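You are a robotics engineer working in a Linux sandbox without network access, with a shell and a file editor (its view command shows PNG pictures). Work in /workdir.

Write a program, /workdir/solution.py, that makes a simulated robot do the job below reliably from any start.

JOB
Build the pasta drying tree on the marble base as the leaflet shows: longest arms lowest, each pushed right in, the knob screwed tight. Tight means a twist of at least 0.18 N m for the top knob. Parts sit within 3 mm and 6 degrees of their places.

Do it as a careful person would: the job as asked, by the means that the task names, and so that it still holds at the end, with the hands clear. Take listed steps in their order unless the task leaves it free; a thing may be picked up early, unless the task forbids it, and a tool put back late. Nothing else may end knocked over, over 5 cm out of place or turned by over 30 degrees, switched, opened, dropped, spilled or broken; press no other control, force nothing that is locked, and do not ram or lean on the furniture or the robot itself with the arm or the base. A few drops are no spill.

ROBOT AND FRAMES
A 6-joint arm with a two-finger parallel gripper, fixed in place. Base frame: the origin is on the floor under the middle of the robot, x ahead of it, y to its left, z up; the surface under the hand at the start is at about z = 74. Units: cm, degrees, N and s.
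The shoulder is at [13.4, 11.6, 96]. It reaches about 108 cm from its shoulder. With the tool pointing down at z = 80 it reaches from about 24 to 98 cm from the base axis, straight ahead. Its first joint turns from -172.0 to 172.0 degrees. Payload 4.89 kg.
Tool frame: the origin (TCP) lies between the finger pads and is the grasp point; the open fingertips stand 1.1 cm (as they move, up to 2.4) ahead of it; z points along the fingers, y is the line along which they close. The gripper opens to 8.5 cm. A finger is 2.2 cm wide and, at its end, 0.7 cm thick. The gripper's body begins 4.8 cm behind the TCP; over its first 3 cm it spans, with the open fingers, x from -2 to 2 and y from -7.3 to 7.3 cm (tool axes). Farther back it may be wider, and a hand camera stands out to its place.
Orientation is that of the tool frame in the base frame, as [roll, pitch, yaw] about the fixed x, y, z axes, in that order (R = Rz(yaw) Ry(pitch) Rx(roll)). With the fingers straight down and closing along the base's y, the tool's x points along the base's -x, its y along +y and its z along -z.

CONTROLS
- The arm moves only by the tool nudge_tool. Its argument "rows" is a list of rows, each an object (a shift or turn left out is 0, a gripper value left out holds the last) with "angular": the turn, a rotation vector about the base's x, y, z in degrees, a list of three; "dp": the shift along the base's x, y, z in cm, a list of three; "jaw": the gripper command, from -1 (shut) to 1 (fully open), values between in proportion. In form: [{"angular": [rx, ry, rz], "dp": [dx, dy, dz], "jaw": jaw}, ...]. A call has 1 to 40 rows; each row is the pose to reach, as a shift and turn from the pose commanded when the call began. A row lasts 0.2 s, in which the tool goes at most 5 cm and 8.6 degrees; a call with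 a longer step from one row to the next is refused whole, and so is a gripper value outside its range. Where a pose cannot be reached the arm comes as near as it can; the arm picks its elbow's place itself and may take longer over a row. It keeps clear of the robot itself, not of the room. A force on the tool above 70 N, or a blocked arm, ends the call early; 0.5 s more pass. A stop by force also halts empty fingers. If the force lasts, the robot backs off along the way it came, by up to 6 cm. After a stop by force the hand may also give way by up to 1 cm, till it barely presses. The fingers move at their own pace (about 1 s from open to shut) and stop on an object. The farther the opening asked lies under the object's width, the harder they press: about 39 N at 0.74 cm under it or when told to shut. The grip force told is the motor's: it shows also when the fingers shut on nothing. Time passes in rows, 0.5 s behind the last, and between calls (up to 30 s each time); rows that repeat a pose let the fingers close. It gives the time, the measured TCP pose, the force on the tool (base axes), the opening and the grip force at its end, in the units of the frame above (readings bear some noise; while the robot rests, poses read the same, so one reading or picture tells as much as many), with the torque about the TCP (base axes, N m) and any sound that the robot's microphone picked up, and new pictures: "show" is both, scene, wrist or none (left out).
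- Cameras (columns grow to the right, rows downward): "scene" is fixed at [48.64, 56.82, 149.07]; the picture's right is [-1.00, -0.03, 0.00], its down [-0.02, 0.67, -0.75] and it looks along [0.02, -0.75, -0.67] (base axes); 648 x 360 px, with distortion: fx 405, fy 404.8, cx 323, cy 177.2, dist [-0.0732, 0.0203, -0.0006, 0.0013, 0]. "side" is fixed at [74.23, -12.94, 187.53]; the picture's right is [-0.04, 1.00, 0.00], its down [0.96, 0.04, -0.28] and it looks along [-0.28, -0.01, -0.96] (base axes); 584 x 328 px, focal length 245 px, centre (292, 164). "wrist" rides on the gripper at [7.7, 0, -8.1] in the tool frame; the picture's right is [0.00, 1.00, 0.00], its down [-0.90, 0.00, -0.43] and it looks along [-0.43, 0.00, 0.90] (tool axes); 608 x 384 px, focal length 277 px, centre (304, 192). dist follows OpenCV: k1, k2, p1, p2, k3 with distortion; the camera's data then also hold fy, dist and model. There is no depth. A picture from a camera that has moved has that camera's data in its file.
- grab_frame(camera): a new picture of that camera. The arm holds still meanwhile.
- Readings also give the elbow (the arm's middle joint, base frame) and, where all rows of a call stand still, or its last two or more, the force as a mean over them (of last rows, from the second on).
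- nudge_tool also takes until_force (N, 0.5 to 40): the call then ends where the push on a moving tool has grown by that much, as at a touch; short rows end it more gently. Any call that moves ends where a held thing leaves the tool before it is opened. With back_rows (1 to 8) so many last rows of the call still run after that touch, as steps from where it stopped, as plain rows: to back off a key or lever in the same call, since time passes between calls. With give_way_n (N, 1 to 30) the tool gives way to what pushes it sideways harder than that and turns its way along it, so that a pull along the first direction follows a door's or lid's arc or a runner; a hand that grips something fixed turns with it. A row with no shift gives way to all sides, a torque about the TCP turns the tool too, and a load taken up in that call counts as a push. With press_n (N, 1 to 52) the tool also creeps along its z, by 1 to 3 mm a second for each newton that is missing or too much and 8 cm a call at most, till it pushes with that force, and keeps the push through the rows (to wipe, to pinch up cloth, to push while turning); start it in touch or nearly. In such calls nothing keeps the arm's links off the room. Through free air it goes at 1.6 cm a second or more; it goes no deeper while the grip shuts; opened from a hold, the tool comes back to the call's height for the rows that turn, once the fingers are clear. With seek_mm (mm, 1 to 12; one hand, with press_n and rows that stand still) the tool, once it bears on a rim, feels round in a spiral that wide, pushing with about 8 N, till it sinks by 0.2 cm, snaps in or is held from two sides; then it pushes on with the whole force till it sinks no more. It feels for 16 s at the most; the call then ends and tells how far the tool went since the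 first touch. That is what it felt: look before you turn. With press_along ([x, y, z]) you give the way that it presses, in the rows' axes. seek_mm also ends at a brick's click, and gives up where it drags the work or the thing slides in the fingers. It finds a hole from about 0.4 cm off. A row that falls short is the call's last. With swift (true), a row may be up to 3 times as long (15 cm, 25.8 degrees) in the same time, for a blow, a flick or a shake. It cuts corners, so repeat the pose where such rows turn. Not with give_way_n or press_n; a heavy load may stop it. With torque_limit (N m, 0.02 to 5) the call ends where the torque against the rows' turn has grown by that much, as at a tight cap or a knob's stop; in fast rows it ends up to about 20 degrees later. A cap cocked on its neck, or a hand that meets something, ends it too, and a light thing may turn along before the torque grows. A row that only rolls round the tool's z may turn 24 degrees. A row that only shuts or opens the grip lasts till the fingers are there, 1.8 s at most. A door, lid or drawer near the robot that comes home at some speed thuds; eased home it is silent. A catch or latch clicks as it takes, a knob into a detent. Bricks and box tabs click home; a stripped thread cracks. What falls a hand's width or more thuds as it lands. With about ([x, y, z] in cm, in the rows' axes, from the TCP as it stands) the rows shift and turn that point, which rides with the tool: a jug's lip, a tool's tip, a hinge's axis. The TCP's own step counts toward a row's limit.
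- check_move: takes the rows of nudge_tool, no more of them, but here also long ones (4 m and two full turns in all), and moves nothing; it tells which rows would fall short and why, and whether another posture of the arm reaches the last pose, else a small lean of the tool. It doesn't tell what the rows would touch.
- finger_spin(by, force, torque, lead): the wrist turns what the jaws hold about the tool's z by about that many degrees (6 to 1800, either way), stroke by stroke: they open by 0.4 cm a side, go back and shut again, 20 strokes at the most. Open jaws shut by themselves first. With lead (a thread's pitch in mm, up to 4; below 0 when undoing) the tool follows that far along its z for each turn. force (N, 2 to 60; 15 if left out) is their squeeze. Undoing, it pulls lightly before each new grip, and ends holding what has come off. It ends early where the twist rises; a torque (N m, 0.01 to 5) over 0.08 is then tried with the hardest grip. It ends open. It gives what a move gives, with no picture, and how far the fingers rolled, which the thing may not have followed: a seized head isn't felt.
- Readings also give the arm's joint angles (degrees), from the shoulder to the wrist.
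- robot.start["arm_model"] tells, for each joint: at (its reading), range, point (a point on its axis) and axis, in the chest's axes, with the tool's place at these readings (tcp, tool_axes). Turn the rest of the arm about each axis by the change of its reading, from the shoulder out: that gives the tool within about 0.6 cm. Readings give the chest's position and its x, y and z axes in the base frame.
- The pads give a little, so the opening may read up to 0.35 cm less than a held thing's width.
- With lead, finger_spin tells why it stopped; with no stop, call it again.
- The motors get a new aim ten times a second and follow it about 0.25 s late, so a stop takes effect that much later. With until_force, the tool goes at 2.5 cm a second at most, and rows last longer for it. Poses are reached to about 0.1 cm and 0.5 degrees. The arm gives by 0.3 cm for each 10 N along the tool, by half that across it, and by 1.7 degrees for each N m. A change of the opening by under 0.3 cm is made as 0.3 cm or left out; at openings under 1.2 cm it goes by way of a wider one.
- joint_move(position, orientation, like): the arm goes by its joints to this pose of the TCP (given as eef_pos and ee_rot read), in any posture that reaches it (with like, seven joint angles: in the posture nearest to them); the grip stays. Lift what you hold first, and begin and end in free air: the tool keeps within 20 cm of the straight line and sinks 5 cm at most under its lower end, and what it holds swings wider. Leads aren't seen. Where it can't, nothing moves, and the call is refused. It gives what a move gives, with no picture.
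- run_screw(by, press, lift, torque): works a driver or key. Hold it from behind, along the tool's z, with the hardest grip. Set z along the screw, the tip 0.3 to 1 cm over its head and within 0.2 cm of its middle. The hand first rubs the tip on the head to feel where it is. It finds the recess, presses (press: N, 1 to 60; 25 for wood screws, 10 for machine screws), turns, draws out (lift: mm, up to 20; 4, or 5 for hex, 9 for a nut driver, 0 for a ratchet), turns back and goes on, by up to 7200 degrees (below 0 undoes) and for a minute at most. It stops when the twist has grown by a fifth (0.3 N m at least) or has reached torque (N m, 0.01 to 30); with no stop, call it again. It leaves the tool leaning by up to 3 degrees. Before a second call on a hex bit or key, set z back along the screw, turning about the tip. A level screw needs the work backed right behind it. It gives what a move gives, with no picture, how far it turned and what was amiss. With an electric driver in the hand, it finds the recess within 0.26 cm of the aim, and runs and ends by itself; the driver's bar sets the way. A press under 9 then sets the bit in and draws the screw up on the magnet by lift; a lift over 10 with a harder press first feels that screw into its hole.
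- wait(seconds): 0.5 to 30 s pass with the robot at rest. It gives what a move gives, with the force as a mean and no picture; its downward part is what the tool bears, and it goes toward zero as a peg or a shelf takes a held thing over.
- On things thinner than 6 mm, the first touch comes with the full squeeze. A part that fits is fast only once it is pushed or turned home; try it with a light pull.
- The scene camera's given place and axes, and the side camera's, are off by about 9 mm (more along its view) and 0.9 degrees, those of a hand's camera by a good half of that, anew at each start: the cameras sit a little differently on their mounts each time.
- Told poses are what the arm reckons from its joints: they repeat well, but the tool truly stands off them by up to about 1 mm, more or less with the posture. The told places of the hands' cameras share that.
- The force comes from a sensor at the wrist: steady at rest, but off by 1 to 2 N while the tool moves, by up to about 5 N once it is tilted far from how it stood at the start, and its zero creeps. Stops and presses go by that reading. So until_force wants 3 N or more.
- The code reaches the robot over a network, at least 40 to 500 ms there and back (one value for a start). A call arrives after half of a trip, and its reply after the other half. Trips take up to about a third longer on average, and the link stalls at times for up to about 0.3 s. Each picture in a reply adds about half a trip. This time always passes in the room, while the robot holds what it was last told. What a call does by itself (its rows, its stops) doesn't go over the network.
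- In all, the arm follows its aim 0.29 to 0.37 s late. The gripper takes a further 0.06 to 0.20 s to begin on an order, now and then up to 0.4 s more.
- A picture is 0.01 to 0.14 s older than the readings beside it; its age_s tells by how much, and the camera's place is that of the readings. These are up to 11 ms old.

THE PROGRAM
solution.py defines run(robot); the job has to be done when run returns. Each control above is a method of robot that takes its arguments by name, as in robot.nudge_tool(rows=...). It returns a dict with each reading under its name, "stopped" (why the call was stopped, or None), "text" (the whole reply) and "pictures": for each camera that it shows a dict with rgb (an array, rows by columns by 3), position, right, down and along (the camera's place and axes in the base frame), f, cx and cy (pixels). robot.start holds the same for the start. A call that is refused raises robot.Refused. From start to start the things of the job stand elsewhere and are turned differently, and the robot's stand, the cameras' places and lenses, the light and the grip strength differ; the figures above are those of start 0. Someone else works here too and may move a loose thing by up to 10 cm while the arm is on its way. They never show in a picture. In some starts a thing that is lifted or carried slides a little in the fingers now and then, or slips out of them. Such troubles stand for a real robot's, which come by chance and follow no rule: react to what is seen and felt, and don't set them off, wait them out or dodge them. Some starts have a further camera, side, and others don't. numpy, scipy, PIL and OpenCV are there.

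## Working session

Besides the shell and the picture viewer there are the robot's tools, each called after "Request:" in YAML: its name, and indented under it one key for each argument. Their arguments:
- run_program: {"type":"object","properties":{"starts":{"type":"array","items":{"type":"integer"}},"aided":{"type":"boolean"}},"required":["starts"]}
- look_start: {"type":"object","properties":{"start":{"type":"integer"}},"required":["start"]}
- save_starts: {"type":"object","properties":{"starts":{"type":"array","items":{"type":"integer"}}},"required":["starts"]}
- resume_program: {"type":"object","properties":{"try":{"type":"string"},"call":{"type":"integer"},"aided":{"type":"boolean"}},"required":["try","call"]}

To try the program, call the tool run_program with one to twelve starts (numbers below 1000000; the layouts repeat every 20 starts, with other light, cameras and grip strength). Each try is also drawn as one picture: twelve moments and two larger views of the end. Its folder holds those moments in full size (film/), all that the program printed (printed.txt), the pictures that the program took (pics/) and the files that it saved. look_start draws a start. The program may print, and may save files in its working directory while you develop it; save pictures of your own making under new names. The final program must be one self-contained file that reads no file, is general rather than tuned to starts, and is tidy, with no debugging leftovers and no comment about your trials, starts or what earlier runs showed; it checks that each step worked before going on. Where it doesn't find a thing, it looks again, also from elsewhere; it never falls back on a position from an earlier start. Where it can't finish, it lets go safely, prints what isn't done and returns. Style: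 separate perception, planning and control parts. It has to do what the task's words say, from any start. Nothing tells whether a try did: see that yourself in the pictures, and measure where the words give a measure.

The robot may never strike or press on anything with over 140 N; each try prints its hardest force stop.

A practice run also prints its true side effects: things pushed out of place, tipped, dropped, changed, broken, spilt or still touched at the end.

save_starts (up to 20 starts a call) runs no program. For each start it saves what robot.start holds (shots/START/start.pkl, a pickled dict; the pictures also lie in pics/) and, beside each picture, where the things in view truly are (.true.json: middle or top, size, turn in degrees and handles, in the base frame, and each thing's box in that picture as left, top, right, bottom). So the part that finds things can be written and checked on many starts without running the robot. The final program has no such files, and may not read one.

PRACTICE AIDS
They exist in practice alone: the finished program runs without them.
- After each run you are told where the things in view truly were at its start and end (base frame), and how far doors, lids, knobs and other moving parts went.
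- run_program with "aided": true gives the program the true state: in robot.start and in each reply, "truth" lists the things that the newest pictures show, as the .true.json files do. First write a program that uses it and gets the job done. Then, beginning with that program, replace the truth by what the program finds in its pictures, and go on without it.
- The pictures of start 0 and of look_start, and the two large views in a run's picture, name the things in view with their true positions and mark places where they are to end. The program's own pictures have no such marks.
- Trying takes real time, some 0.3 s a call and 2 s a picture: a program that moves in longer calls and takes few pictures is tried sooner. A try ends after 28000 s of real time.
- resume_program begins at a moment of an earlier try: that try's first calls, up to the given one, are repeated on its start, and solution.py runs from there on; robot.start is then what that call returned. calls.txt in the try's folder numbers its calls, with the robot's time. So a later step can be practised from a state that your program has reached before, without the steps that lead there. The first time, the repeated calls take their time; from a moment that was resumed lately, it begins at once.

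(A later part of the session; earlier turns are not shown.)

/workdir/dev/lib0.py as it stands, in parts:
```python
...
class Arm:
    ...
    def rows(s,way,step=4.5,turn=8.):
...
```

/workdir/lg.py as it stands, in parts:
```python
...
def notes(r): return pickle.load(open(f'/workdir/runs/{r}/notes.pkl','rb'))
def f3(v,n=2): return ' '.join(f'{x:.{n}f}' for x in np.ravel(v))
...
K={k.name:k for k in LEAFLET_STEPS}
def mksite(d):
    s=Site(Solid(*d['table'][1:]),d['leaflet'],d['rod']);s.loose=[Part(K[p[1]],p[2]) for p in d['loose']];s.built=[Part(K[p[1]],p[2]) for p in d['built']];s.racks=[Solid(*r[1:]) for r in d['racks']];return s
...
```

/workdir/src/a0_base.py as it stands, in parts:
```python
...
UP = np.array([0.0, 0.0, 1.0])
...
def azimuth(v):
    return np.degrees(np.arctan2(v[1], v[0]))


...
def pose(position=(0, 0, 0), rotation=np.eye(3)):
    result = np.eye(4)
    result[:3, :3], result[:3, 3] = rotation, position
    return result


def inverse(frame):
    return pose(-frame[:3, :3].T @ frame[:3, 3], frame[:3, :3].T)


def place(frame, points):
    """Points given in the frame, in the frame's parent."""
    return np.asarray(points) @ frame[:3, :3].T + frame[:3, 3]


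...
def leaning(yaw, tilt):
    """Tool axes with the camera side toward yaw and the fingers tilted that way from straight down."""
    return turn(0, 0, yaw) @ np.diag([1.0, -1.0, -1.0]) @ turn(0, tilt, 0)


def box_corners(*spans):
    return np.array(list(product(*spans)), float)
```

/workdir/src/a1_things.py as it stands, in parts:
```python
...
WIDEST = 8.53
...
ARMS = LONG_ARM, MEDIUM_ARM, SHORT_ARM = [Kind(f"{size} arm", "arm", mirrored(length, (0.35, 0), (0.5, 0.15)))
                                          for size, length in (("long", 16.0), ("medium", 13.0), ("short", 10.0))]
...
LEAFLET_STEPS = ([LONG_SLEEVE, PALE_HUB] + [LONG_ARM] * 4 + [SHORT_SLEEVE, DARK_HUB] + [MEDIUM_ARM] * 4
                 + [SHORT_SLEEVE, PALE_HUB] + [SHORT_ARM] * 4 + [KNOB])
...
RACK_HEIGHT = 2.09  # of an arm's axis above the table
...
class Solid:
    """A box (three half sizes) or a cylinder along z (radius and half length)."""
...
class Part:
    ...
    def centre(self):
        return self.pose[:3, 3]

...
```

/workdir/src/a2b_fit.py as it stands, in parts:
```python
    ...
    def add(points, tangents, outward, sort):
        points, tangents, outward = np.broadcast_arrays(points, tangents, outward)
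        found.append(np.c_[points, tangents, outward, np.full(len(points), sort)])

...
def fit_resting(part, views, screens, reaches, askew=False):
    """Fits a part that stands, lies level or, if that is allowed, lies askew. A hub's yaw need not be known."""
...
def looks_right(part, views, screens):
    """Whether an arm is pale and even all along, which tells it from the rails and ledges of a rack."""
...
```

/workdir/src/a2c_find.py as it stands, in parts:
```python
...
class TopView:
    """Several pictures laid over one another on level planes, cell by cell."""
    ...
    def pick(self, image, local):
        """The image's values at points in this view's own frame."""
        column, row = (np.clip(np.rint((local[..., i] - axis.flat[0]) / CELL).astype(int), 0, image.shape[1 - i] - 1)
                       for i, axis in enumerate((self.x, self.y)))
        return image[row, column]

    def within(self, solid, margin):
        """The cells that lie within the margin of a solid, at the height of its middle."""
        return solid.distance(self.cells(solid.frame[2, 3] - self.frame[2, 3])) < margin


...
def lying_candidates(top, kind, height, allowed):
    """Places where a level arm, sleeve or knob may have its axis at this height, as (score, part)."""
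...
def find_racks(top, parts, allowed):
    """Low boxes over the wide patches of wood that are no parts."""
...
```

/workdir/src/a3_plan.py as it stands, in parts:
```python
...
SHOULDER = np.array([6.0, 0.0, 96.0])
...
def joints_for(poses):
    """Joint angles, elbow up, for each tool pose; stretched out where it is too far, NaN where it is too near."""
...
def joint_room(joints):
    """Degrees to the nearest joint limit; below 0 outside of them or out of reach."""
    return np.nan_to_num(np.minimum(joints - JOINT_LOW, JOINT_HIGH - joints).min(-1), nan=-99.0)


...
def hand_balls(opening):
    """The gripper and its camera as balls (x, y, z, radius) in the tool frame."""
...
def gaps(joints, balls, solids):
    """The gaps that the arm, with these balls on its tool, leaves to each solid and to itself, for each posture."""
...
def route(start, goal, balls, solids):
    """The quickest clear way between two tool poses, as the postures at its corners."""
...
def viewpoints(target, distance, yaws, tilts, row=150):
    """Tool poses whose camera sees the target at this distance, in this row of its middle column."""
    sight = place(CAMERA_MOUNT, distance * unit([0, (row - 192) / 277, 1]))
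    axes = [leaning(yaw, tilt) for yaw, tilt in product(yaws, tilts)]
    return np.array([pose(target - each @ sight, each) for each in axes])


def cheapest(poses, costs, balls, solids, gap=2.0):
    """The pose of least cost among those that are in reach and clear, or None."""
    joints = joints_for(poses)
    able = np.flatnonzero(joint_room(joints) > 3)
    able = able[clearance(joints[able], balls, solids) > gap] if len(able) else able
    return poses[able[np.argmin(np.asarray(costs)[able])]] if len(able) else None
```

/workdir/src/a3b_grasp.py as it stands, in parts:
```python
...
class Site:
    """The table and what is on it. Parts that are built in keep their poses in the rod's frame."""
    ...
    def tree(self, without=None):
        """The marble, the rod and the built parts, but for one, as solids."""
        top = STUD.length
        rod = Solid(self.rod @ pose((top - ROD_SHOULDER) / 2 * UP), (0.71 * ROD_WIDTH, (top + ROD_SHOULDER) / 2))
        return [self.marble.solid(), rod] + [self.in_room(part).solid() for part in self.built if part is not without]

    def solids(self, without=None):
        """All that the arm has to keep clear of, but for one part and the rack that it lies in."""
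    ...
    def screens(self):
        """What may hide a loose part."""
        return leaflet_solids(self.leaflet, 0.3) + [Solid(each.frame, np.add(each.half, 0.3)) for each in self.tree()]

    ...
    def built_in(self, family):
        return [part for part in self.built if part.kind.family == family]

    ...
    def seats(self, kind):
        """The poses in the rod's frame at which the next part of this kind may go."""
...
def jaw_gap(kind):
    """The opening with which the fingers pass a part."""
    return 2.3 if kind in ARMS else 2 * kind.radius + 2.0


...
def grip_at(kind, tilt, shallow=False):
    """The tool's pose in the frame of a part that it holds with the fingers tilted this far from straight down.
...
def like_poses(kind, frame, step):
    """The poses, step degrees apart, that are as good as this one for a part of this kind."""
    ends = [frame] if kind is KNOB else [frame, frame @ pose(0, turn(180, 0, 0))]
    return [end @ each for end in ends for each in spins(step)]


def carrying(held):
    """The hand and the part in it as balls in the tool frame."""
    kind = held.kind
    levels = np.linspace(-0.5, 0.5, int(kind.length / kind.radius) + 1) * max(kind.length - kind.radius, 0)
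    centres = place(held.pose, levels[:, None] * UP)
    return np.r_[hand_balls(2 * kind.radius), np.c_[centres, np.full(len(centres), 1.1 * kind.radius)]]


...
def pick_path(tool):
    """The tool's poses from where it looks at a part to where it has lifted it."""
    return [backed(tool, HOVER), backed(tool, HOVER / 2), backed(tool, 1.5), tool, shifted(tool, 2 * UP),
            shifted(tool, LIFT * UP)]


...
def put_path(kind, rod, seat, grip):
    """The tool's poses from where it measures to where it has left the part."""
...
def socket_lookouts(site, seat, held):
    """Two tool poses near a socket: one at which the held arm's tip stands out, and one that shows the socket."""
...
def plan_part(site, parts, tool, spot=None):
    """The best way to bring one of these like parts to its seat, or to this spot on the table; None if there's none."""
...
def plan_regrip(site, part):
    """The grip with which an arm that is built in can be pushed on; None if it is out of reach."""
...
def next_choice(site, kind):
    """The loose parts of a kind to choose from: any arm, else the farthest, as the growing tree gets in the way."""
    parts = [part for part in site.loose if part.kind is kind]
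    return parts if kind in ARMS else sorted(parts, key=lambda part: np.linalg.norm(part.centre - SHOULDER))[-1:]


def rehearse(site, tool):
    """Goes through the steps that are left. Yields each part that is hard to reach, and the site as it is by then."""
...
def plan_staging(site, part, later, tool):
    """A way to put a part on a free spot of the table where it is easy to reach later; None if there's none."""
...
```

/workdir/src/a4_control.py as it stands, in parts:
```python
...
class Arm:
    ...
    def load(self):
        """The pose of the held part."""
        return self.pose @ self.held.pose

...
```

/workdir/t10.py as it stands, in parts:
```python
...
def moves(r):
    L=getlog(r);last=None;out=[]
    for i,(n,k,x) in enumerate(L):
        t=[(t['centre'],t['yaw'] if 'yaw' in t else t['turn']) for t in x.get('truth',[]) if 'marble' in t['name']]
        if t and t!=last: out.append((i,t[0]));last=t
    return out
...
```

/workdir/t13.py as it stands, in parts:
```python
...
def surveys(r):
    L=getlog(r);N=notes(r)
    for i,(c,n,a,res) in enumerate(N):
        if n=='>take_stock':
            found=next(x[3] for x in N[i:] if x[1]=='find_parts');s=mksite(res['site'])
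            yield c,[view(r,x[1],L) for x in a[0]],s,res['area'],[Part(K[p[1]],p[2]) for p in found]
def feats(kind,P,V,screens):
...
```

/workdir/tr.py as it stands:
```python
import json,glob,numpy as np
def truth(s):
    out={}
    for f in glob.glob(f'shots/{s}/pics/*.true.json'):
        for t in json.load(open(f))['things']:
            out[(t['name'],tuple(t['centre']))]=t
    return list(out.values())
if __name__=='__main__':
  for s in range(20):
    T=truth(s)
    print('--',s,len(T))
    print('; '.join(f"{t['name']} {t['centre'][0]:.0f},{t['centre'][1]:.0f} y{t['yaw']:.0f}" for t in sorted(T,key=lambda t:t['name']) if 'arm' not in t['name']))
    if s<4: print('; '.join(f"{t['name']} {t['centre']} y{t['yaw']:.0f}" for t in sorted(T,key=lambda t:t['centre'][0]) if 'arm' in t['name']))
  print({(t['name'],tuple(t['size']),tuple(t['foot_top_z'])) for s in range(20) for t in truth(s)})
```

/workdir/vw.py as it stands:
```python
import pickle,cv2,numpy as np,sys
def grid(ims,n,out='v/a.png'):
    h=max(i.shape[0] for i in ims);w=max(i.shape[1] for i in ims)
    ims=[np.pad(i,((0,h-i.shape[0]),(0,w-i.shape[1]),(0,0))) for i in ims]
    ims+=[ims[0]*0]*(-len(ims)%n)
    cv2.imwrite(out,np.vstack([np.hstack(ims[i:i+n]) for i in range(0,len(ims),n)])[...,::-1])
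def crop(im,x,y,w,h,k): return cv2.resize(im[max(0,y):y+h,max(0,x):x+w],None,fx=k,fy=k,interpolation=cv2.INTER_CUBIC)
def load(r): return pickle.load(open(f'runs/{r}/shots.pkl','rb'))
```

```bash
cd /workdir && cat dev/rec.py lg.py t13.py t14.py t10.py lc.py t_plan.py; ls runs | tr '\n' ' ' | cut -c1-3000; ls v | head -50
```

```text
# ---------------- development harness ----------------
import pickle, time, sys, traceback
np.set_printoptions(precision=3, suppress=True, linewidth=170)
_REC = None
def _plain(x):
    if isinstance(x, Kind): return x.name
    if isinstance(x, Part): return ('Part', x.kind.name, x.pose.copy())
    if isinstance(x, Solid): return ('Solid', x.frame, tuple(x.half))
    if isinstance(x, Fit): return ('Fit', x.pose, x.support)
    if isinstance(x, Plan): return ('Plan', _plain(x.part), x.pick, x.grip, x.put, x.cost)
    if isinstance(x, View): return ('View', x.call)
    if isinstance(x, Site): return dict(table=_plain(x.table), leaflet=x.leaflet, rod=x.rod, loose=_plain(x.loose), racks=_plain(x.racks), built=_plain(x.built))
    if isinstance(x, (list, tuple)): return [_plain(y) for y in x]
    if isinstance(x, dict): return {k: _plain(y) for k, y in x.items()}
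    return x if isinstance(x, (np.ndarray, float, int, str, bool, np.generic, type(None))) else None
class Rec:
    def __init__(s, robot):
        s.r = robot; s.start = robot.start; s.Refused = robot.Refused; s.log = [('start', {}, robot.start)]; s.notes = []; s.depth = 0
    def __getattr__(s, name):
        f = getattr(s.r, name)
        def call(**kw):
            try: r = f(**kw)
            except Exception as e:
                s.log.append((name, kw, {'refused': str(e)})); raise
            s.log.append((name, kw, r)); return r
        return call
    def save(s): pickle.dump(s.log, open('log.pkl', 'wb')); pickle.dump(s.notes, open('notes.pkl', 'wb'))
def _trace(name):
    f = globals()[name]
    def g(*a, **k):
        args = _plain(a), _plain(k); _REC.depth += 1
        try: r = f(*a, **k)
        finally: _REC.depth -= 1
        if not _REC.depth: _REC.notes.append((len(_REC.log) - 1, name, args, _plain(r)))
        return r
    globals()[name] = g
def _method(cls, name):
    f = getattr(cls, name)
    def g(self, *a, **k):
        sc = getattr(self, 'scout', self); arm = self.arm
        _REC.notes.append((len(_REC.log) - 1, '>' + name, _plain(a), dict(site=_plain(sc.site), held=_plain(arm.held), pose=arm.pose, jaw=arm.jaw, area=sc.area, cam=(arm.hand_camera.error, arm.hand_camera.cast), origin=getattr(self, 'origin', None))))
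        try:
            r = f(self, *a, **k); _REC.notes.append((len(_REC.log) - 1, '<' + name, _plain(a), _plain(r))); return r
        except Trouble as e:
            if not hasattr(e, 'noted'): e.noted = 1; _REC.notes.append((len(_REC.log) - 1, '!' + name, str(e), None))
            raise
    setattr(cls, name, g)
_K = {k.name: k for k in LEAFLET_STEPS}
def _site(d):
    s=Site(Solid(*d['table'][1:]),d['leaflet'],d['rod']);s.loose=[Part(_K[p[1]],p[2]) for p in d['loose']];s.built=[Part(_K[p[1]],p[2]) for p in d['built']];s.racks=[Solid(*r[1:]) for r in d['racks']];return s
def _restore(robot, blob):
    import base64
    d = pickle.loads(base64.b64decode(blob)); robot.start = dict(robot.start, pictures={'scene': dict(position=[0, 0, 150], along=[.6, 0, -.8])})
    b = Builder(robot); b.scout.site = _site(d['site']); b.scout.area = d['area']; b.arm.pose = d['pose']; b.arm.jaw = d['jaw']; b.origin = d.get('origin')
    b.arm.held = d['held'] and Part(_K[d['held'][1]], d['held'][2]); b.arm.hand_camera.error, b.arm.hand_camera.cast = d['cam']
    return b
_init = View.__init__
def _view(s, *a): _init(s, *a); s.call = len(_REC.log) - 1
View.__init__ = _view
for _n in ('fit', 'fit_held', 'fit_rod', 'fit_resting', 'find_parts', 'plan_part', 'plan_staging', 'calibrate', 'find_marble', 'find_leaflet', 'fit_in_socket', 'fit_hub', 'fit_on_rod', 'marble_has_stayed'): _trace(_n)
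for _n in ('explore', 'take_stock', 'take', 'put_down', 'thread', 'push_in', 'set_knob', 'tighten', 'step', 'inspect', 'push_home', 'bring_within_reach', 'probe', 'push_on', 'seen_lack', 'slide_down', 'measure_socket'):
    for _c in (Builder, Scout):
        if hasattr(_c, _n): _method(_c, _n)
_run = run
def run(robot):
    global _REC
    _REC = robot = Rec(robot)
    try: (globals().get('experiment') or _run)(robot)
    except Exception: print(traceback.format_exc()[-900:])
    finally: robot.save()
from env import *
def notes(r): return pickle.load(open(f'/workdir/runs/{r}/notes.pkl','rb'))
def f3(v,n=2): return ' '.join(f'{x:.{n}f}' for x in np.ravel(v))
def show(r,a=0,b=9999,calls=True):
    L=getlog(r);N=notes(r)
    for i in range(a,min(b+1,len(L))):
        n,k,x=L[i]
        if calls and i:
            o=' '.join(f'{q}={k[q]}' for q in k if q not in('rows','show','press_along'))
            w=k.get('rows',[{}]);d=w[-1].get('dp',(0,0,0))
            if 'refused' in x: print(i,'REFUSED',x['refused'])
            else: print(i,f"{x['time_s']:.0f}s",'look' if k.get('show') else f"{len(w)}r[{f3(d,1)}] {o}",'@',f3(x['eef_pos']),'F',f3(x['force'],1),f"w{x['grip_width']:.2f}",(x['stopped'] or '')[:70])
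        for c,name,args,res in N:
            if c!=i: continue
            if name[0]=='!': print('   ',name,args)
            elif name[0]=='>':
                if name in('>step','>explore','>inspect'): print('   ',name,args[0] if args else '')
            elif name[0]=='<':
                if name in('<probe','<push_on','<seen_lack','<slide_down','<push_home'): print('   ',name,res)
            elif name=='fit': print('   ',name,args[0][0],f3(offset(args[0][1],res[1])),'|',f3(res[2]))
            elif name=='fit_held': print('   ',name,args[0][0],f3(offset(args[0][1],res)))
            elif name in('fit_hub','fit_on_rod','fit_in_socket'): print('   ',name,f3(offset(args[0][0]['rod']@args[0][1][2],res[1])),'|',f3(res[2]))
            elif name=='fit_resting': print('   ',name,f3(offset(args[0][0][2],res[1])),'|',f3(res[2]))
            elif name=='fit_rod': print('   ',name,None if res is None else f3(offset(args[0][0],res)))
            elif name=='find_parts': print('   ',name,len(res),'of',len(args[0][1]))
            elif name.startswith('plan') and i>31: print('   ',name,res and f"tilt {np.degrees(np.arccos(-(res[2]@res[3])[2,2].clip(-1,1))):.0f} roll {np.degrees(np.arcsin((res[4]@res[3])[2,1])):.0f} cost {res[5]:.1f}")
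def cam(r):
    c=[x[3]['cam'] for x in notes(r) if x[1][0]=='>'][-1];return HandCamera(*c)
def view(r,i,L=None):
    x=(L or getlog(r))[i][2];return View(x['pictures']['wrist'],cam(r),x['grip_width'])
K={k.name:k for k in LEAFLET_STEPS}
def mksite(d):
    s=Site(Solid(*d['table'][1:]),d['leaflet'],d['rod']);s.loose=[Part(K[p[1]],p[2]) for p in d['loose']];s.built=[Part(K[p[1]],p[2]) for p in d['built']];s.racks=[Solid(*r[1:]) for r in d['racks']];return s
def blob(r,call,name='>step'):
    import base64
    x=[x for x in notes(r) if x[1]==name and x[0]==call][0];return f"_BLOB={base64.b64encode(pickle.dumps(x[3])).decode()!r}\n_ARGS={base64.b64encode(pickle.dumps(x[2])).decode()!r}\n"
if __name__=='__main__': show(sys.argv[1],*map(int,sys.argv[2:]))
from lg import *
import glob
def surveys(r):
    L=getlog(r);N=notes(r)
    for i,(c,n,a,res) in enumerate(N):
        if n=='>take_stock':
            found=next(x[3] for x in N[i:] if x[1]=='find_parts');s=mksite(res['site'])
            yield c,[view(r,x[1],L) for x in a[0]],s,res['area'],[Part(K[p[1]],p[2]) for p in found]
def feats(kind,P,V,screens):
    out=[]
    for v in V:
        t=np.arange(-kind.length/2+.4,kind.length/2-.3,.4);pts=place(P,t[:,None]*UP);ok=v.shows(v.project(pts))&~behind_fingers(v,pts)
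        for s in screens: ok&=~s.hides(pts,v.camera[:3,3])
        if ok.sum()<12: continue
        side=unit(np.cross(P[:3,2],v.camera[:3,3]-P[:3,3]))
        rgb=v.colours(v.project(pts[ok]+np.array([0,-.9,.9])[:,None,None]*side))
        w=warmth(rgb)-v.hand_camera.cast;b=brightness(rgb)
        out.append((np.median(w[0]),np.percentile(np.abs(b[0,2:]-b[0,:-2]),75),np.mean(((b[0]>b[1:]+.03)|(w[1:]<.15)).all(0)),np.median(w[1:].max(0)-w[0])))
    return np.median(out,0) if out else np.full(4,np.nan)
if __name__=='__main__':
  rows=[]
  for r in sys.argv[1:]:
    first=None
    for c,V,s,area,found in surveys(r):
        first=first or found
        if c>430: break
        top=TopView(V,area,np.add(s.table.half[:2],4),s.screens());allowed=top.within(Solid(area,s.table.half),-1.0)
        kinds=[k for k in ARMS if k in s.to_do()][-1:]
        for kind in kinds:
          for h in (RACK_HEIGHT,.5,1.3,2.9):
            for score,part in lying_candidates(top,kind,h,allowed):
                if any(overlap(part,o) for o in found if o.kind is not kind): continue
                f=fit_resting(part,V,top.screens,(4,3,2) if h==RACK_HEIGHT else (6,4,3,2),h!=RACK_HEIGHT)
                true=any(o.kind is kind and np.linalg.norm(o.centre-f.pose[:3,3])<3 and abs(o.pose[:3,2]@f.pose[:3,2])>.99 for o in first)
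                if true and h!=RACK_HEIGHT: continue
                if true or f.outer>.4: print(r[-3:],c,'T' if true else 'f',h,f3(f.pose[:3,3],1),'score %.2f'%score,f3(f.support[:2]),'|',f3(feats(kind,f.pose,V,top.screens)),flush=True)
from t13 import *
for r in sys.argv[1:]:
    first=None
    for c,V,s,area,found in surveys(r):
        first=first or found
        if c>600: break
        t=time.time();top=TopView(V,area,np.add(s.table.half[:2],4),s.screens());allowed=top.within(Solid(area,s.table.half),-1.0)
        kinds=s.to_do();P=find_parts(top,kinds,allowed,[])
        sc=[min([x for x,q in lying_candidates(top,p.kind,RACK_HEIGHT,allowed) if np.linalg.norm(q.centre-p.centre)<1][:1] or [0]) for p in P if p.kind is SHORT_ARM]
        new=[(p.kind.name,f3(p.centre,1)) for p in P if not any(o.kind is p.kind and np.linalg.norm(o.centre-p.centre)<1 for o in first)]
        print(r[-3:],c,len(P),'of',len(kinds),f3(sc),new,len(find_racks(top,P,allowed)),'%.0fs'%(time.time()-t),flush=True)
from lg import *
def moves(r):
    L=getlog(r);last=None;out=[]
    for i,(n,k,x) in enumerate(L):
        t=[(t['centre'],t['yaw'] if 'yaw' in t else t['turn']) for t in x.get('truth',[]) if 'marble' in t['name']]
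        if t and t!=last: out.append((i,t[0]));last=t
    return out
def near(r,calls):
    L=getlog(r);N=notes(r)
    for c in calls:
        x=L[c][2];s=mksite([n for n in N if n[1][0]=='>' and n[0]<=c and n[3]['site']][-1][3]['site'])
        T=pose(x['eef_pos'],Rotation.from_euler('xyz',x['ee_rot'],degrees=True).as_matrix());q=joints_for([T]);poses,corners=forward(q)
        link,share=ARM_BALLS[:,0].astype(int),ARM_BALLS[:,1:2];hb=hand_balls(x['grip_width'])
        P=np.r_[(corners[:,link]*(1-share)+corners[:,link+1]*share)[0],place(T,hb[:,:3])];R=np.r_[ARM_BALLS[:,2],hb[:,3]]
        D=np.array([so.distance(P)-R for so in s.tree()]);a,b=np.unravel_index(D.argmin(),D.shape)
        print(c,f3(q,0),'solid',a,'ball',b,ARM_BALLS[b] if b<len(link) else hb[b-len(link)],'at',f3(P[b],1),'gap %.2f'%D[a,b],'rod',f3(s.rod[:3,3],1))
if __name__=='__main__':
    for s in range(200,210): print(s,moves(f'023_start{s}'))
    near('023_start202',list(range(52,61))+list(range(194,201)))
from lg import *
def compact(r):
    L=getlog(r);N=notes(r);line='';out=[]
    def flush():
        nonlocal line
        if line: out.append(line)
        line=''
    ev=sorted([(c,1,i,(name,args,res)) for i,(c,name,args,res) in enumerate(N)]+[(i,0,0,x) for i,x in enumerate(L) if i])
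    for c,t,_,e in ev:
        if t==0:
            n,k,x=e
            if 'refused' in x: line+=' REFUSED'
            elif n=='finger_spin': line+=f" spin[{x['fingers rolled']:.0f} {(x['stopped'] or '')[:60]}]"
            elif k.get('seek_mm'): line+=' SEEK'
            elif x['stopped'] and 'changed by as much' not in x['stopped']: line+=f" STOP{c}[{x['stopped'][:60]}]"
            continue
        name,args,res=e
        if name in('>step','>explore','>inspect','>put_down'): flush();line=f"{c} {L[c][2].get('time_s',0):.0f}s {name[1:]} {args[0] if name=='>step' else ''}"
        elif name[0]=='!': line+=f' !!{c}:{args}'
        elif name=='fit_held':
            o=offset(args[0][1],res);line+=f" H({f3(o[:3])},{o[4]:.1f})"
        elif name=='fit_resting':
            o=offset(args[0][0][2],res[1])
            if np.linalg.norm(o[:3])>.3 or np.nanmin(res[2][:2])<.7: line+=f" L({f3(o[:3],1)}|{f3(res[2],1)})"
        elif name in('fit_hub','fit_on_rod'):
            o=offset(args[0][0]['rod']@args[0][1][2],res[1]);line+=f" F({f3(o[:3])},{o[5]:.1f}|{f3(res[2][1:],1)})"
        elif name=='<probe': line+=' x' if res is None else f' P{res:.2f}'
        elif name=='<seen_lack': line+=' S-' if res is None else f' S{res:.2f}'
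        elif name=='<push_on': line+=f' PUSH{res:.2f}'
        elif name=='<push_home' and not res: line+=' DOUBT'
        elif name=='<slide_down' and not res: line+=' UNFELT'
        elif name=='find_parts': line+=f' {len(res)}/{len(args[0][1])}'
    flush();out.append(f'end {len(L)} calls {L[-1][2].get("time_s",0):.0f}s')
    return out
if __name__=='__main__':
    for r in sys.argv[1:]:
        print('==',r)
        for l in compact(r): print(l)
from env import *
S=pickle.load(open('v/scene.pkl','rb'));R=pickle.load(open('v/rods.pkl','rb'))
PP=pickle.load(open('v/parts.pkl','rb'));K={k.name:k for k in LEAFLET_STEPS}
tl=lambda T:f"{np.degrees(np.arccos(-T[2,2]-0) if T[2,2]>-1 else 0):.0f}"
for s in [int(a) for a in sys.argv[1:]] or ST:
    m,l,t=S[s];site=Site(Solid(*t),l,R[s]);site.loose=[Part(K[n],p) for n,p in PP[s][0]];site.racks=[Solid(*r) for r in PP[s][1]]
    tool=pose([51,-13,114],leaning(180,0));o=[];t0=time.time();rows=0
    def rt(a,b,balls,w):
        try: route(a,b,balls,site.solids())
        except Trouble as e: o.append('[route '+w+']');pickle.dump((a,b,balls,[(x.frame,x.half) for x in site.solids()]),open(f'v/route{s}.pkl','wb'))
    for part,later in rehearse(site,tool):
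        p=plan_staging(site,part,later,tool)
        if p is None: o.append('[stage '+part.kind.name+']');continue
        pk=pick_path(p.pick@p.grip);pt=pick_path(p.put@p.grip);rt(tool,pk[0],hand_balls(jaw_gap(part.kind)),'to');site.loose.remove(part)
        rt(pk[-1],pt[-1],carrying(Part(part.kind,inverse(p.grip))),'with');tool=pt[0];part.pose=p.put;site.loose.append(part);o.append(f"S({part.kind.name} {tl(pk[3])}:{p.cost:.0f})")
    for kind in LEAFLET_STEPS:
        parts=next_choice(site,kind)
        p=parts and plan_part(site,parts,tool)
        if not p: o.append('['+kind.name+(' noplan]' if parts else ' missing]'));site.built.append(Part(kind,site.seats(kind)[0]));continue
        pk=pick_path(p.pick@p.grip);pt=put_path(kind,site.rod,p.put,p.grip)
        rt(tool,pk[0],hand_balls(jaw_gap(kind)),'to');site.loose.remove(p.part)
        H=Part(kind,inverse(p.grip))
        if kind in ARMS:
            lo=socket_lookouts(site,p.put,H);rt(pk[-1],lo[0],carrying(H),'with');rt(lo[0],lo[1],carrying(H),'lo');rt(lo[1],pt[0],carrying(H),'in')
        else: rt(pk[-1],pt[0],carrying(H),'with');rt(pt[0],pt[1],carrying(H),'lo')
        tool=pt[-1]
        site.built.append(Part(kind,inverse(site.rod)@p.put))
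        o.append(tl(pk[3])+(f"r{np.degrees(np.arcsin(pt[-3][2,1])):.0f}" if abs(pt[-3][2,1])>.1 else '')+f":{p.cost:.0f}")
        if kind in ARMS:
            pp=push_path(site,site.built[-1],0)
            if pp is None: o.append('[nopush]')
            else: rt(tool,pp[0],np.r_[hand_balls(0),hand_balls(2.3)],'push')
    mid=place(site.rod,-9*UP);turns,tls=np.arange(-20,21,10),np.arange(20,61,10);costs=np.abs(box_corners(turns,tls)-(0,50)).sum(1);n=0
    for yaw in azimuth(mid-SHOULDER)+np.array([-120,-40,40,120]):
        g=cheapest(viewpoints(mid,32,yaw+turns,tls),costs,hand_balls(WIDEST),site.solids(),2.9)
        if g is not None: rt(tool,g,hand_balls(WIDEST),'round');tool=g;n+=1
    o.append(f'| {n} views')
    for part in site.built_in('arm'):
        pp=push_path(site,part,0)
        if pp is None: o.append('[np '+part.kind.name[0]+']')
        else: rt(tool,pp[0],hand_balls(0),'push');tool=pp[0]
    rt(tool,pose([51,-13,114],leaning(180,0)),hand_balls(0),'home')
    print(s,' '.join(o),round(time.time()-t0),flush=True)
002_start5 003_start0 004_start0 005_start0 006_start0 007_start0 008_start0 009_start0 010_start0 011_start0 012_start0 013_start3 014_start0 014_start1 014_start10 014_start11 014_start13 014_start15 014_start16 014_start18 014_start2 014_start4 014_start5 014_start7 015_start12 016_start0 016_start4 016_start7 017_start0 017_start27 017_start4 018_start7 019_start100 019_start101 019_start102 019_start103 019_start104 019_start105 019_start106 019_start107 019_start108 019_start109 019_start110 019_start111 020_start100 021_start100 022_start100 023_start200 023_start201 023_start202 023_start203 023_start204 023_start205 023_start206 023_start207 023_start208 023_start209 
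a.png
b.png
f1.txt
f2.txt
l0.png
l1.png
l101.txt
l2.png
l3.png
l4.png
l5.png
l6.png
l7.png
l8.png
o1.txt
o2.txt
ov0.png
ov12.png
ov16.png
ov4.png
ov8.png
p1.txt
p2.txt
parts.pkl
rods.pkl
route2.pkl
scene.pkl
site_0.pkl
site_019_start100.pkl
site_019_start103.pkl
site_019_start106.pkl
site_019_start108.pkl
site_019_start109.pkl
site_1.pkl
site_10.pkl
site_11.pkl
site_13.pkl
site_15.pkl
site_16.pkl
site_18.pkl
site_2.pkl
site_4.pkl
site_5.pkl
site_7.pkl
```

```bash
cd /workdir && cat env.py && cat > t15.py <<'E'
from t13 import *
r='023_start205'
for c,V,s,area,found in surveys(r):
    if not 520<c<560: continue
    top=TopView(V,area,np.add(s.table.half[:2],4),s.screens());allowed=top.within(Solid(area,s.table.half),-1.0)
    for h in (0.5,1.3,RACK_HEIGHT,2.9):
        for score,part in lying_candidates(top,SHORT_ARM,h,allowed):
            f=fit_resting(part,V,top.screens,(6,4,3,2),True)
            if f.outer>.45 and looks_right(Part(SHORT_ARM,f.pose),V,top.screens): print(c,len(V),h,f3(f.pose[:3,3],1),'az %.0f'%azimuth(f.pose[:3,2]),'score %.2f'%score,f3(f.support[:2]),f3(feats(SHORT_ARM,f.pose,V,top.screens)))
    print([ (f3(k.frame[:3,3],1),f3(k.half,1),round(azimuth(k.frame[:3,0]))) for k in find_racks(top,[],allowed)])
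E
timeout 500 python t15.py
```

```text
import glob,pickle,time,sys,os
for f in sorted(glob.glob('/workdir/src/a*.py')): exec(compile(open(f).read(),f,'exec'))
from vw import grid,crop
from tr import truth
np.set_printoptions(precision=3,suppress=True,linewidth=170)
def getlog(r): return pickle.load(open(f'/workdir/runs/{r}/log.pkl','rb'))
def views(r,mount=None):
    mount=mount or HandCamera()
    return [View(x['pictures']['wrist'],mount,x['grip_width']) for n,k,x in getlog(r)[1:] if 'wrist' in (x.get('pictures') or {})]
ST=[0,1,2,4,5,7,10,11,13,15,16,18]
def cviews(s):
    r=f'014_start{s}';m=HandCamera();V=views(r,m);f=f'/workdir/runs/{r}/mount.npy'
    if not os.path.exists(f): np.save(f,calibrate(V[:16]))
    m.error=np.load(f);m.cast=float(np.median([warmth(v.smooth[60:230:4,200:400:4]) for v in V[:8]]));return V
class Zoom:
    def __init__(s,v,c,w,h,k,gain=1):
        s.x,s.y,s.k=int(c[0]-w/2),int(c[1]-h/2),k
        im=cv2.getRectSubPix(v.rgb,(w,h),(s.x+(w-1)/2,s.y+(h-1)/2))
        if gain!=1: im=np.uint8(255*(im/255)**(1/gain))
        s.im=cv2.resize(im,None,fx=k,fy=k,interpolation=cv2.INTER_CUBIC)
    def xy(s,p): return np.int32(((np.array(p)-(s.x,s.y)+.5)*s.k-.5)*16)
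    def dots(s,P,col=(0,255,0),r=1):
        for p in np.reshape(P,(-1,2)): cv2.circle(s.im,tuple(map(int,s.xy(p))),int(r*16),col,-1,cv2.LINE_AA,4)
    def line(s,P,col=(0,255,0),closed=False): cv2.polylines(s.im,[s.xy(P)],closed,col,1,cv2.LINE_AA,4)
    def text(s,t): cv2.putText(s.im,str(t),(3,16),0,.5,(255,0,255),1,cv2.LINE_AA)

def draw(z,v,kind,frame,held=False):
    if held: frame=v.tool@frame
    S=contour(kind,place(inverse(frame),v.camera[:3,3]));P=place(frame,S[:,:3]);h=behind_fingers(v,P)
    for k,c in enumerate(((0,255,0),(0,255,255),(255,0,0))): z.dots(v.project(P[(S[:,9]==k)&~h]),c)
def oldviews(r,s=0):
    from vw import load
    m=cviews(s)[0].hand_camera
    return [View(p,m,p['grip_width']) for p in load(r)]
525 8 0.5 88.4 -8.4 74.5 az 17 score 0.83 0.75 0.59 0.46 0.08 0.98 0.19
525 8 1.3 88.4 -8.4 74.5 az 17 score 0.78 0.74 0.57 0.46 0.08 0.98 0.18
525 8 2.09 88.4 -8.4 74.5 az 17 score 0.72 0.75 0.59 0.46 0.08 0.98 0.19
[('94.8 -10.7 74.0', '10.8 4.8 2.1', 17), ('38.8 -48.5 74.0', '4.9 10.9 2.1', -42)]
542 16 0.5 88.4 -8.4 74.5 az 17 score 0.84 0.71 0.59 0.47 0.09 1.00 0.18
542 16 1.3 88.4 -8.4 74.5 az 17 score 0.78 0.71 0.58 0.47 0.09 1.00 0.18
542 16 2.09 88.4 -8.4 74.5 az 17 score 0.72 0.71 0.59 0.47 0.09 1.00 0.18
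[('94.7 -10.7 74.0', '10.8 4.8 2.1', 17), ('38.8 -48.5 74.0', '4.9 10.9 2.1', -42)]
559 8 0.5 88.4 -8.4 74.5 az 17 score 0.86 0.73 0.59 0.49 0.08 1.00 0.18
559 8 1.3 88.4 -8.4 74.5 az 17 score 0.78 0.72 0.59 0.49 0.08 1.00 0.18
559 8 1.3 98.7 -5.3 74.5 az 17 score 0.71 0.67 0.46 0.55 0.04 0.56 0.06
559 8 2.09 88.4 -8.4 74.5 az 17 score 0.67 0.73 0.59 0.49 0.08 1.00 0.18
559 8 2.09 98.7 -5.3 74.5 az 17 score 0.63 0.67 0.46 0.55 0.04 0.56 0.06
[('94.8 -10.7 74.0', '10.8 4.8 2.1', 17), ('38.8 -48.5 74.0', '4.9 10.9 2.1', -42)]
```

```bash
cd /workdir && cat > t_plan.py <<'E'
from lg import *
tl=lambda T:f"{np.degrees(np.arccos(-T[2,2]-0) if T[2,2]>-1 else 0):.0f}"
def first_site(r):
    if os.path.exists(f'runs/{r}/notes.pkl'):
        return mksite([n for n in notes(r) if n[1]=='>bring_within_reach'][0][3]['site'])
    S=pickle.load(open('v/scene.pkl','rb'));R=pickle.load(open('v/rods.pkl','rb'));PP=pickle.load(open('v/parts.pkl','rb'));s=int(r)
    m,l,t=S[s];site=Site(Solid(*t),l,R[s]);site.loose=[Part(K[n],p) for n,p in PP[s][0]];site.racks=[Solid(*r) for r in PP[s][1]];return site
for s in sys.argv[1:]:
    site=first_site(s)
    tool=pose([51,-13,114],leaning(180,0));o=[];t0=time.time();rows=0
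    def rt(a,b,balls,w):
        try: route(a,b,balls,site.solids())
        except Trouble as e: o.append('[route '+w+']')
    for part,later in rehearse(site,tool):
        p=plan_staging(site,part,later,tool)
        if p is None: o.append('[stage '+part.kind.name+']');continue
        pk=pick_path(p.pick@p.grip);pt=pick_path(p.put@p.grip);rt(tool,pk[0],hand_balls(jaw_gap(part.kind)),'to');site.loose.remove(part)
        rt(pk[-1],pt[-1],carrying(Part(part.kind,inverse(p.grip))),'with');tool=pt[0];site.loose.append(Part(part.kind,p.put));o.append(f"S({part.kind.name} {tl(pk[3])}:{p.cost:.0f})")
    for kind in LEAFLET_STEPS:
        parts=next_choice(site,kind)
        p=parts and plan_part(site,parts,tool)
        if not p: o.append('['+kind.name+(' noplan]' if parts else ' missing]'));site.built.append(Part(kind,site.seats(kind)[0]));continue
        pk=pick_path(p.pick@p.grip);pt=put_path(kind,site.rod,p.put,p.grip)
        rt(tool,pk[0],hand_balls(jaw_gap(kind)),'to');site.loose.remove(p.part)
        H=Part(kind,inverse(p.grip))
        if kind in ARMS:
            lo=socket_lookouts(site,p.put,H);rt(pk[-1],lo[0],carrying(H),'with');rt(lo[0],lo[1],carrying(H),'lo');rt(lo[1],pt[0],carrying(H),'in')
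        else: rt(pk[-1],pt[0],carrying(H),'with');rt(pt[0],pt[1],carrying(H),'lo')
        tool=pt[-1]
        site.built.append(Part(kind,inverse(site.rod)@p.put))
        o.append(tl(pk[3])+(f"r{np.degrees(np.arcsin(pt[-3][2,1])):.0f}" if abs(pt[-3][2,1])>.1 else '')+f":{p.cost:.0f}")
        if kind in ARMS and plan_regrip(site,site.built[-1]) is None: o.append('[nopush]')
    mid=place(site.rod,-9*UP);turns,tls=np.arange(-20,21,10),np.arange(20,61,10);costs=np.abs(box_corners(turns,tls)-(0,50)).sum(1);n=0
    for yaw in azimuth(mid-SHOULDER)+np.array([-120,-40,40,120]):
        g=cheapest(viewpoints(mid,32,yaw+turns,tls),costs,hand_balls(WIDEST),site.solids(),2.9)
        if g is not None: rt(tool,g,hand_balls(WIDEST),'round');tool=g;n+=1
    o.append(f'| {n} views')
    o.append('np%d'%sum(plan_regrip(site,part) is None for part in site.built_in('arm')))
    rt(tool,pose([51,-13,114],leaning(180,0)),hand_balls(2),'home')
    print(s[-3:],' '.join(o),round(time.time()-t0),flush=True)
E
export OMP_NUM_THREADS=1 OPENBLAS_NUM_THREADS=1
(timeout 560 python t_plan.py 023_start20{0,1,2,3,4,5,6,7} > v/p1.txt 2>&1 &  timeout 560 python t_plan.py 023_start20{8,9} 10 11 13 15 16 18 > v/p2.txt 2>&1; wait); cat v/p1.txt v/p2.txt
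```

```text
200 53:2 53:5 33:4 33:5 33r15:6 33r-15:7 53:7 45:4 45:1 33:4 45:3 33:6 45:6 45:3 33:1 45:1 33:2 45r-30:3 0:1 | 4 views np0 17
201 S(dark hub 28:3) 60:1 53:4 45:4 45:5 33r15:7 33r-15:7 53:8 53:2 45:1 33:3 33:4 11:6 53:5 53:4 45:-1 45:2 33r15:2 33r-15:2 0:1 | 4 views np1 21
202 [stage pale hub] S(dark hub 32:4) 60:0 [pale hub noplan] 33:4 45:5 22:7 22r-30:8 53:5 53:3 33:1 33:3 33:4 11:6 53:5 [pale hub noplan] 33:2 33:2 33r15:2 11r-15:8 0:1 | 4 views np2 20
203 60:1 53:9 45:4 45:5 33r-15:6 22r30:8 53:9 45:3 33:1 33:4 45:4 11r-15:6 45:5 53:3 33:1 45:2 33r-15:2 22r30:4 0:1 | 4 views np2 17
204 S(knob 28:2) 60:0 53:9 45:3 45:6 33:6 33:6 53:5 53:2 33:1 45:3 33:4 33r-60:7 45:5 45:3 45:1 45:1 33:2 33r-15:3 0:1 | 4 views np0 20
205 S(long arm 40:7) S(short sleeve 28:4) 60:0 53:7 45:3 33:5 45:6 22:8 60:5 45:4 33:-0 45:4 33:5 22:5 60:4 53:3 45:0 45:1 33:2 22r-15:3 0:1 | 4 views np0 20
206 S(knob 28:2) 60:1 53:4 45:4 45:5 33:5 33:6 53:6 53:3 45:-0 33:4 33:4 22:5 45:6 45:4 33:1 22:1 45:2 33r15:2 0:1 | 4 views np0 19
207 60:2 53:5 33:4 33:4 45:5 33:7 53:5 30:6 22:0 45:3 33:4 11r30:7 45:5 45:4 33:0 45:1 33:2 22:3 0:2 | 4 views np0 16
208 S(short sleeve 8:5) S(knob 28:2) 60:1 53:7 33:4 45:5 45:6 33r-15:7 53:6 53:2 45:-0 45:4 33:4 22r30:7 60:6 45:3 45:1 33:1 33:2 33r-15:3 0:5 | 4 views np1 25
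209 S(knob 28:2) 60:1 53:5 33:4 45:5 33:6 22:7 53:8 45:4 33:1 45:4 22r15:5 45r-15:5 60:5 60:3 33:1 33:1 33:2 22r-15:3 0:3 | 4 views np0 20
10 S(knob 28:2) 60:1 53:6 45:4 45:5 33:6 22:7 53:6 45:3 45:-0 33:4 22:5 45:5 60:5 45:4 33:1 45:2 33:2 22r15:3 0:1 | 4 views np0 21
11 S(long arm 4:8) S(short sleeve 20:4) S(short arm 4:5) 60:1 53:5 45:4 22:4 33:6 33:6 60:5 30:10 33:1 22:4 22r15:4 45r-30:5 45:6 30:6 22:1 45:1 33:2 22r-15:5 0:2 | 4 views np1 22
13 S(pale hub 12:5) 60:1 53:5 33:4 45:5 22:5 33r15:6 45:8 30:7 45:0 33:3 11:5 45r30:6 45:6 60:2 33:0 45:1 33r15:2 22r-15:3 0:1 | 4 views np1 19
15 S(short sleeve 28:5) [long sleeve missing] 60:3 45:4 33:5 45:6 33r15:7 60:4 53:3 45:1 33:4 45:4 11:7 60:5 60:2 45:1 45:2 33r-15:2 22:3 0:1 | 4 views np1 19
16 S(pale hub 12:4) 60:1 53:5 45:4 45:5 33r15:7 22r-15:7 60:5 45:4 45:-0 33:4 11:6 22r-45:7 [short sleeve missing] 53:3 45:1 45:2 22r-15:2 22r15:3 0:1 | 4 views np1 19
18 60:1 53:4 33:4 45:6 45:6 33r-15:7 45:9 60:2 45:1 45:4 22:4 45r45:7 60:4 45:4 22:1 45:1 45:2 33:2 0:3 | 4 views np0 19
```

```bash
cd /workdir && ls runs/023_start202 && python - <<'E'
from lg import *
site=mksite([n for n in notes('023_start202') if n[1]=='>bring_within_reach'][0][3]['site'])
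print('rod',site.rod[:3,3],azimuth(site.rod[:3,3]-SHOULDER),np.hypot(*(site.rod[:3,3]-SHOULDER)[:2]))
for p in site.loose:
    if p.kind not in ARMS: print(p.kind.name,p.centre,azimuth(p.centre-SHOULDER),np.hypot(*(p.centre-SHOULDER)[:2]))
print('leaflet',site.leaflet[:3,3],azimuth(site.leaflet[:3,0]))
E
python lc.py 023_start202 | head -12
```

```text
calls.txt
film
film.png
log.pkl
notes.pkl
pics
printed.txt
solution.py
rod [ 71.658 -30.21  100.7  ] -24.707926185368247 72.2743724437319
short sleeve [ 54.342 -37.514  75.793] -37.81174518367341 61.18972448400809
pale hub [97.802  7.43  75.229] 4.627110810007429 92.10194418568673
dark hub [ 95.862 -33.316  75.196] -20.342068915726475 95.83903485576826
short sleeve [ 40.446 -36.589  75.808] -46.72807353791099 50.25161092279204
long sleeve [ 46.431 -40.198  78.986] -44.83438960361616 57.01371210475077
knob [ 53.793 -48.395  75.969] -45.35893205248317 68.01635897645441
pale hub [108.57  -26.879  75.203] -14.684535970225012 106.0338900476944
leaflet [ 54.509 -59.288  74.   ] -47.971462085393995
== 023_start202
0 0s explore  19/19
39 108s put_down  H(0.04 -0.02 -0.05,0.0)
53 146s put_down  H(0.03 -0.01 -0.05,0.0)
60 159s step long sleeve H(0.07 -0.03 -0.03,0.1) F(-0.02 -0.03 -0.02,-0.0|1.0 0.9)
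80 206s step pale hub H(0.07 0.01 -0.07,0.0) SEEK UNFELT F(0.02 -0.02 -0.03,-4.6|0.9 1.0)
100 244s step long arm H(-0.00 0.02 0.00,0.0) F(0.02 -0.02 -0.06,-0.2|0.9 1.0) P-0.09 S-0.01
118 273s step long arm H(-0.00 0.02 0.02,-0.0) F(0.04 -0.00 0.01,0.1|0.9 1.0) P-0.06 S-0.04
137 311s step long arm H(0.00 0.02 0.04,0.0) F(-0.01 0.06 0.00,0.2|0.8 0.9) P0.02 S0.11
155 344s step long arm H(0.00 0.03 0.03,0.0) F(-0.02 0.06 -0.02,0.4|0.8 0.8) P-0.08 S0.16
173 375s step short sleeve H(0.01 -0.02 -0.11,0.1) F(-0.02 -0.03 -0.02,-0.0|0.5 0.8)
192 417s step dark hub H(0.11 -0.00 -0.06,-0.0) F(-0.01 0.01 -0.06,0.0|1.0 nan)
```

```bash
cd /workdir && ls shots/2 shots/2/pics 2>/dev/null; ls runs/023_start202/film | head -20
```

```text
shots/2:
pics
start.pkl

shots/2/pics:
000_scene.json
000_scene.png
000_scene.true.json
000_side.json
000_side.png
000_side.true.json
000_wrist.json
000_wrist.png
000_wrist.true.json
00_0s.png
01_40s.png
02_66s.png
03_138s.png
04_198s.png
05_249s.png
06_349s.png
07_434s.png
08_599s.png
09_833s.png
10_976s.png
11_1109s.png
```

```bash
cd /workdir && cat > t16.py <<'E'
from lg import *
from t10 import moves
print(moves('023_start202'))
N=notes('023_start202')
site=mksite([n for n in N if n[1]=='>bring_within_reach'][0][3]['site'])
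part=site.loose[[i for i,p in enumerate(site.loose) if p.centre[0]>108][0]]
sol=site.solids(part);balls=hand_balls(jaw_gap(part.kind));rows=[]
for tilt in range(-60,76,4):
    grip=grip_at(part.kind,tilt)
    for fr in like_poses(part.kind,part.pose,3):
        T=fr@grip
        if abs(T[2,1])>.1 or T[2,2]>-.2: continue
        P=np.array(pick_path(T));q=joints_for(P);room=joint_room(q).min()
        if room<-1: continue
        g=gaps(q,balls,sol).min(1);rows.append((g.min(),room,tilt,azimuth(T[:3,0]+T[:3,2]),g.argmin(),q[3]))
rows.sort(key=lambda r:-r[0])
for r in rows[:14]: print('gap %.2f room %.1f tilt %d yaw %.0f solid %d'%r[:5],f3(r[5],0))
print(len(sol),len(rows))
for n in N:
    if n[1]=='plan_staging' and n[3]:
        p=n[3];T=p[2]@p[3];print(n[0],p[1][1],f3(T[:3,3],1),'tilt %.0f'%np.degrees(np.arccos(-T[2,2])),'yaw %.0f'%azimuth(T[:3,0]+T[:3,2]),f3(joints_for([T]),0),'gap',f3(gaps(joints_for(pick_path(T)),balls,site.tree()).min(1)))
E
python t16.py
```

```text
[(0, ([71.6, -30.3, 88.0], -135.0)), (56, ([71.4, -31.7, 88.6], -135.0)), (57, ([71.1, -32.1, 88.8], -135.0)), (58, ([71.1, -32.3, 88.8], -135.0)), (59, ([71.0, -32.3, 88.9], -135.0)), (60, ([72.1, -30.9, 88.0], -140.0)), (197, ([72.1, -31.2, 88.1], -140.0)), (198, ([72.1, -31.3, 88.2], -140.0)), (199, ([72.1, -31.1, 88.1], -140.0)), (200, ([72.1, -30.9, 88.0], -140.0))]
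gap -0.14 room 2.9 tilt 52 yaw -35 solid 28 -19 93 12 156 102 -170
gap -0.35 room 1.2 tilt -48 yaw -35 solid 28 -19 94 7 148 102 11
gap -0.35 room 1.2 tilt 48 yaw -35 solid 28 -19 94 7 148 102 -169
gap -0.35 room 5.5 tilt -52 yaw -35 solid 0 -19 93 12 156 102 10
gap -1.04 room 9.5 tilt -52 yaw -32 solid 28 -20 91 16 158 100 8
gap -1.04 room 0.6 tilt 52 yaw -32 solid 28 -20 91 16 158 100 -172
gap -1.13 room 6.3 tilt -48 yaw -32 solid 28 -20 92 12 151 99 8
gap -1.13 room 1.1 tilt 48 yaw -32 solid 28 -20 92 12 151 99 -172
gap -1.39 room 6.6 tilt -56 yaw -35 solid 19 -19 94 13 162 103 9
gap -1.39 room 2.2 tilt 56 yaw -35 solid 19 -19 94 13 162 103 -171
gap -1.43 room 2.3 tilt 52 yaw 13 solid 28 -29 94 8 146 58 151
gap -1.43 room 2.3 tilt -52 yaw 13 solid 28 -29 94 8 146 58 -29
gap -1.52 room 3.6 tilt -56 yaw 13 solid 28 -30 95 10 152 56 -27
gap -1.52 room 3.6 tilt 56 yaw 13 solid 28 -30 95 10 152 56 153
29 162
32 pale hub 108.0 -26.5 76.5 tilt 48 yaw -35 -19 94 7 148 102 -169 gap 3.00 -0.35 49.85 29.58 6.90
47 dark hub 95.9 -32.7 76.6 tilt 40 yaw -89 -19 84 18 118 127 -116 gap 3.00 -0.47 53.19 35.96 5.00
396 short arm 81.0 -16.3 78.3 tilt 9 yaw -58 -20 49 76 130 97 -145 gap 3.00 3.00 38.75 34.49 7.16
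```

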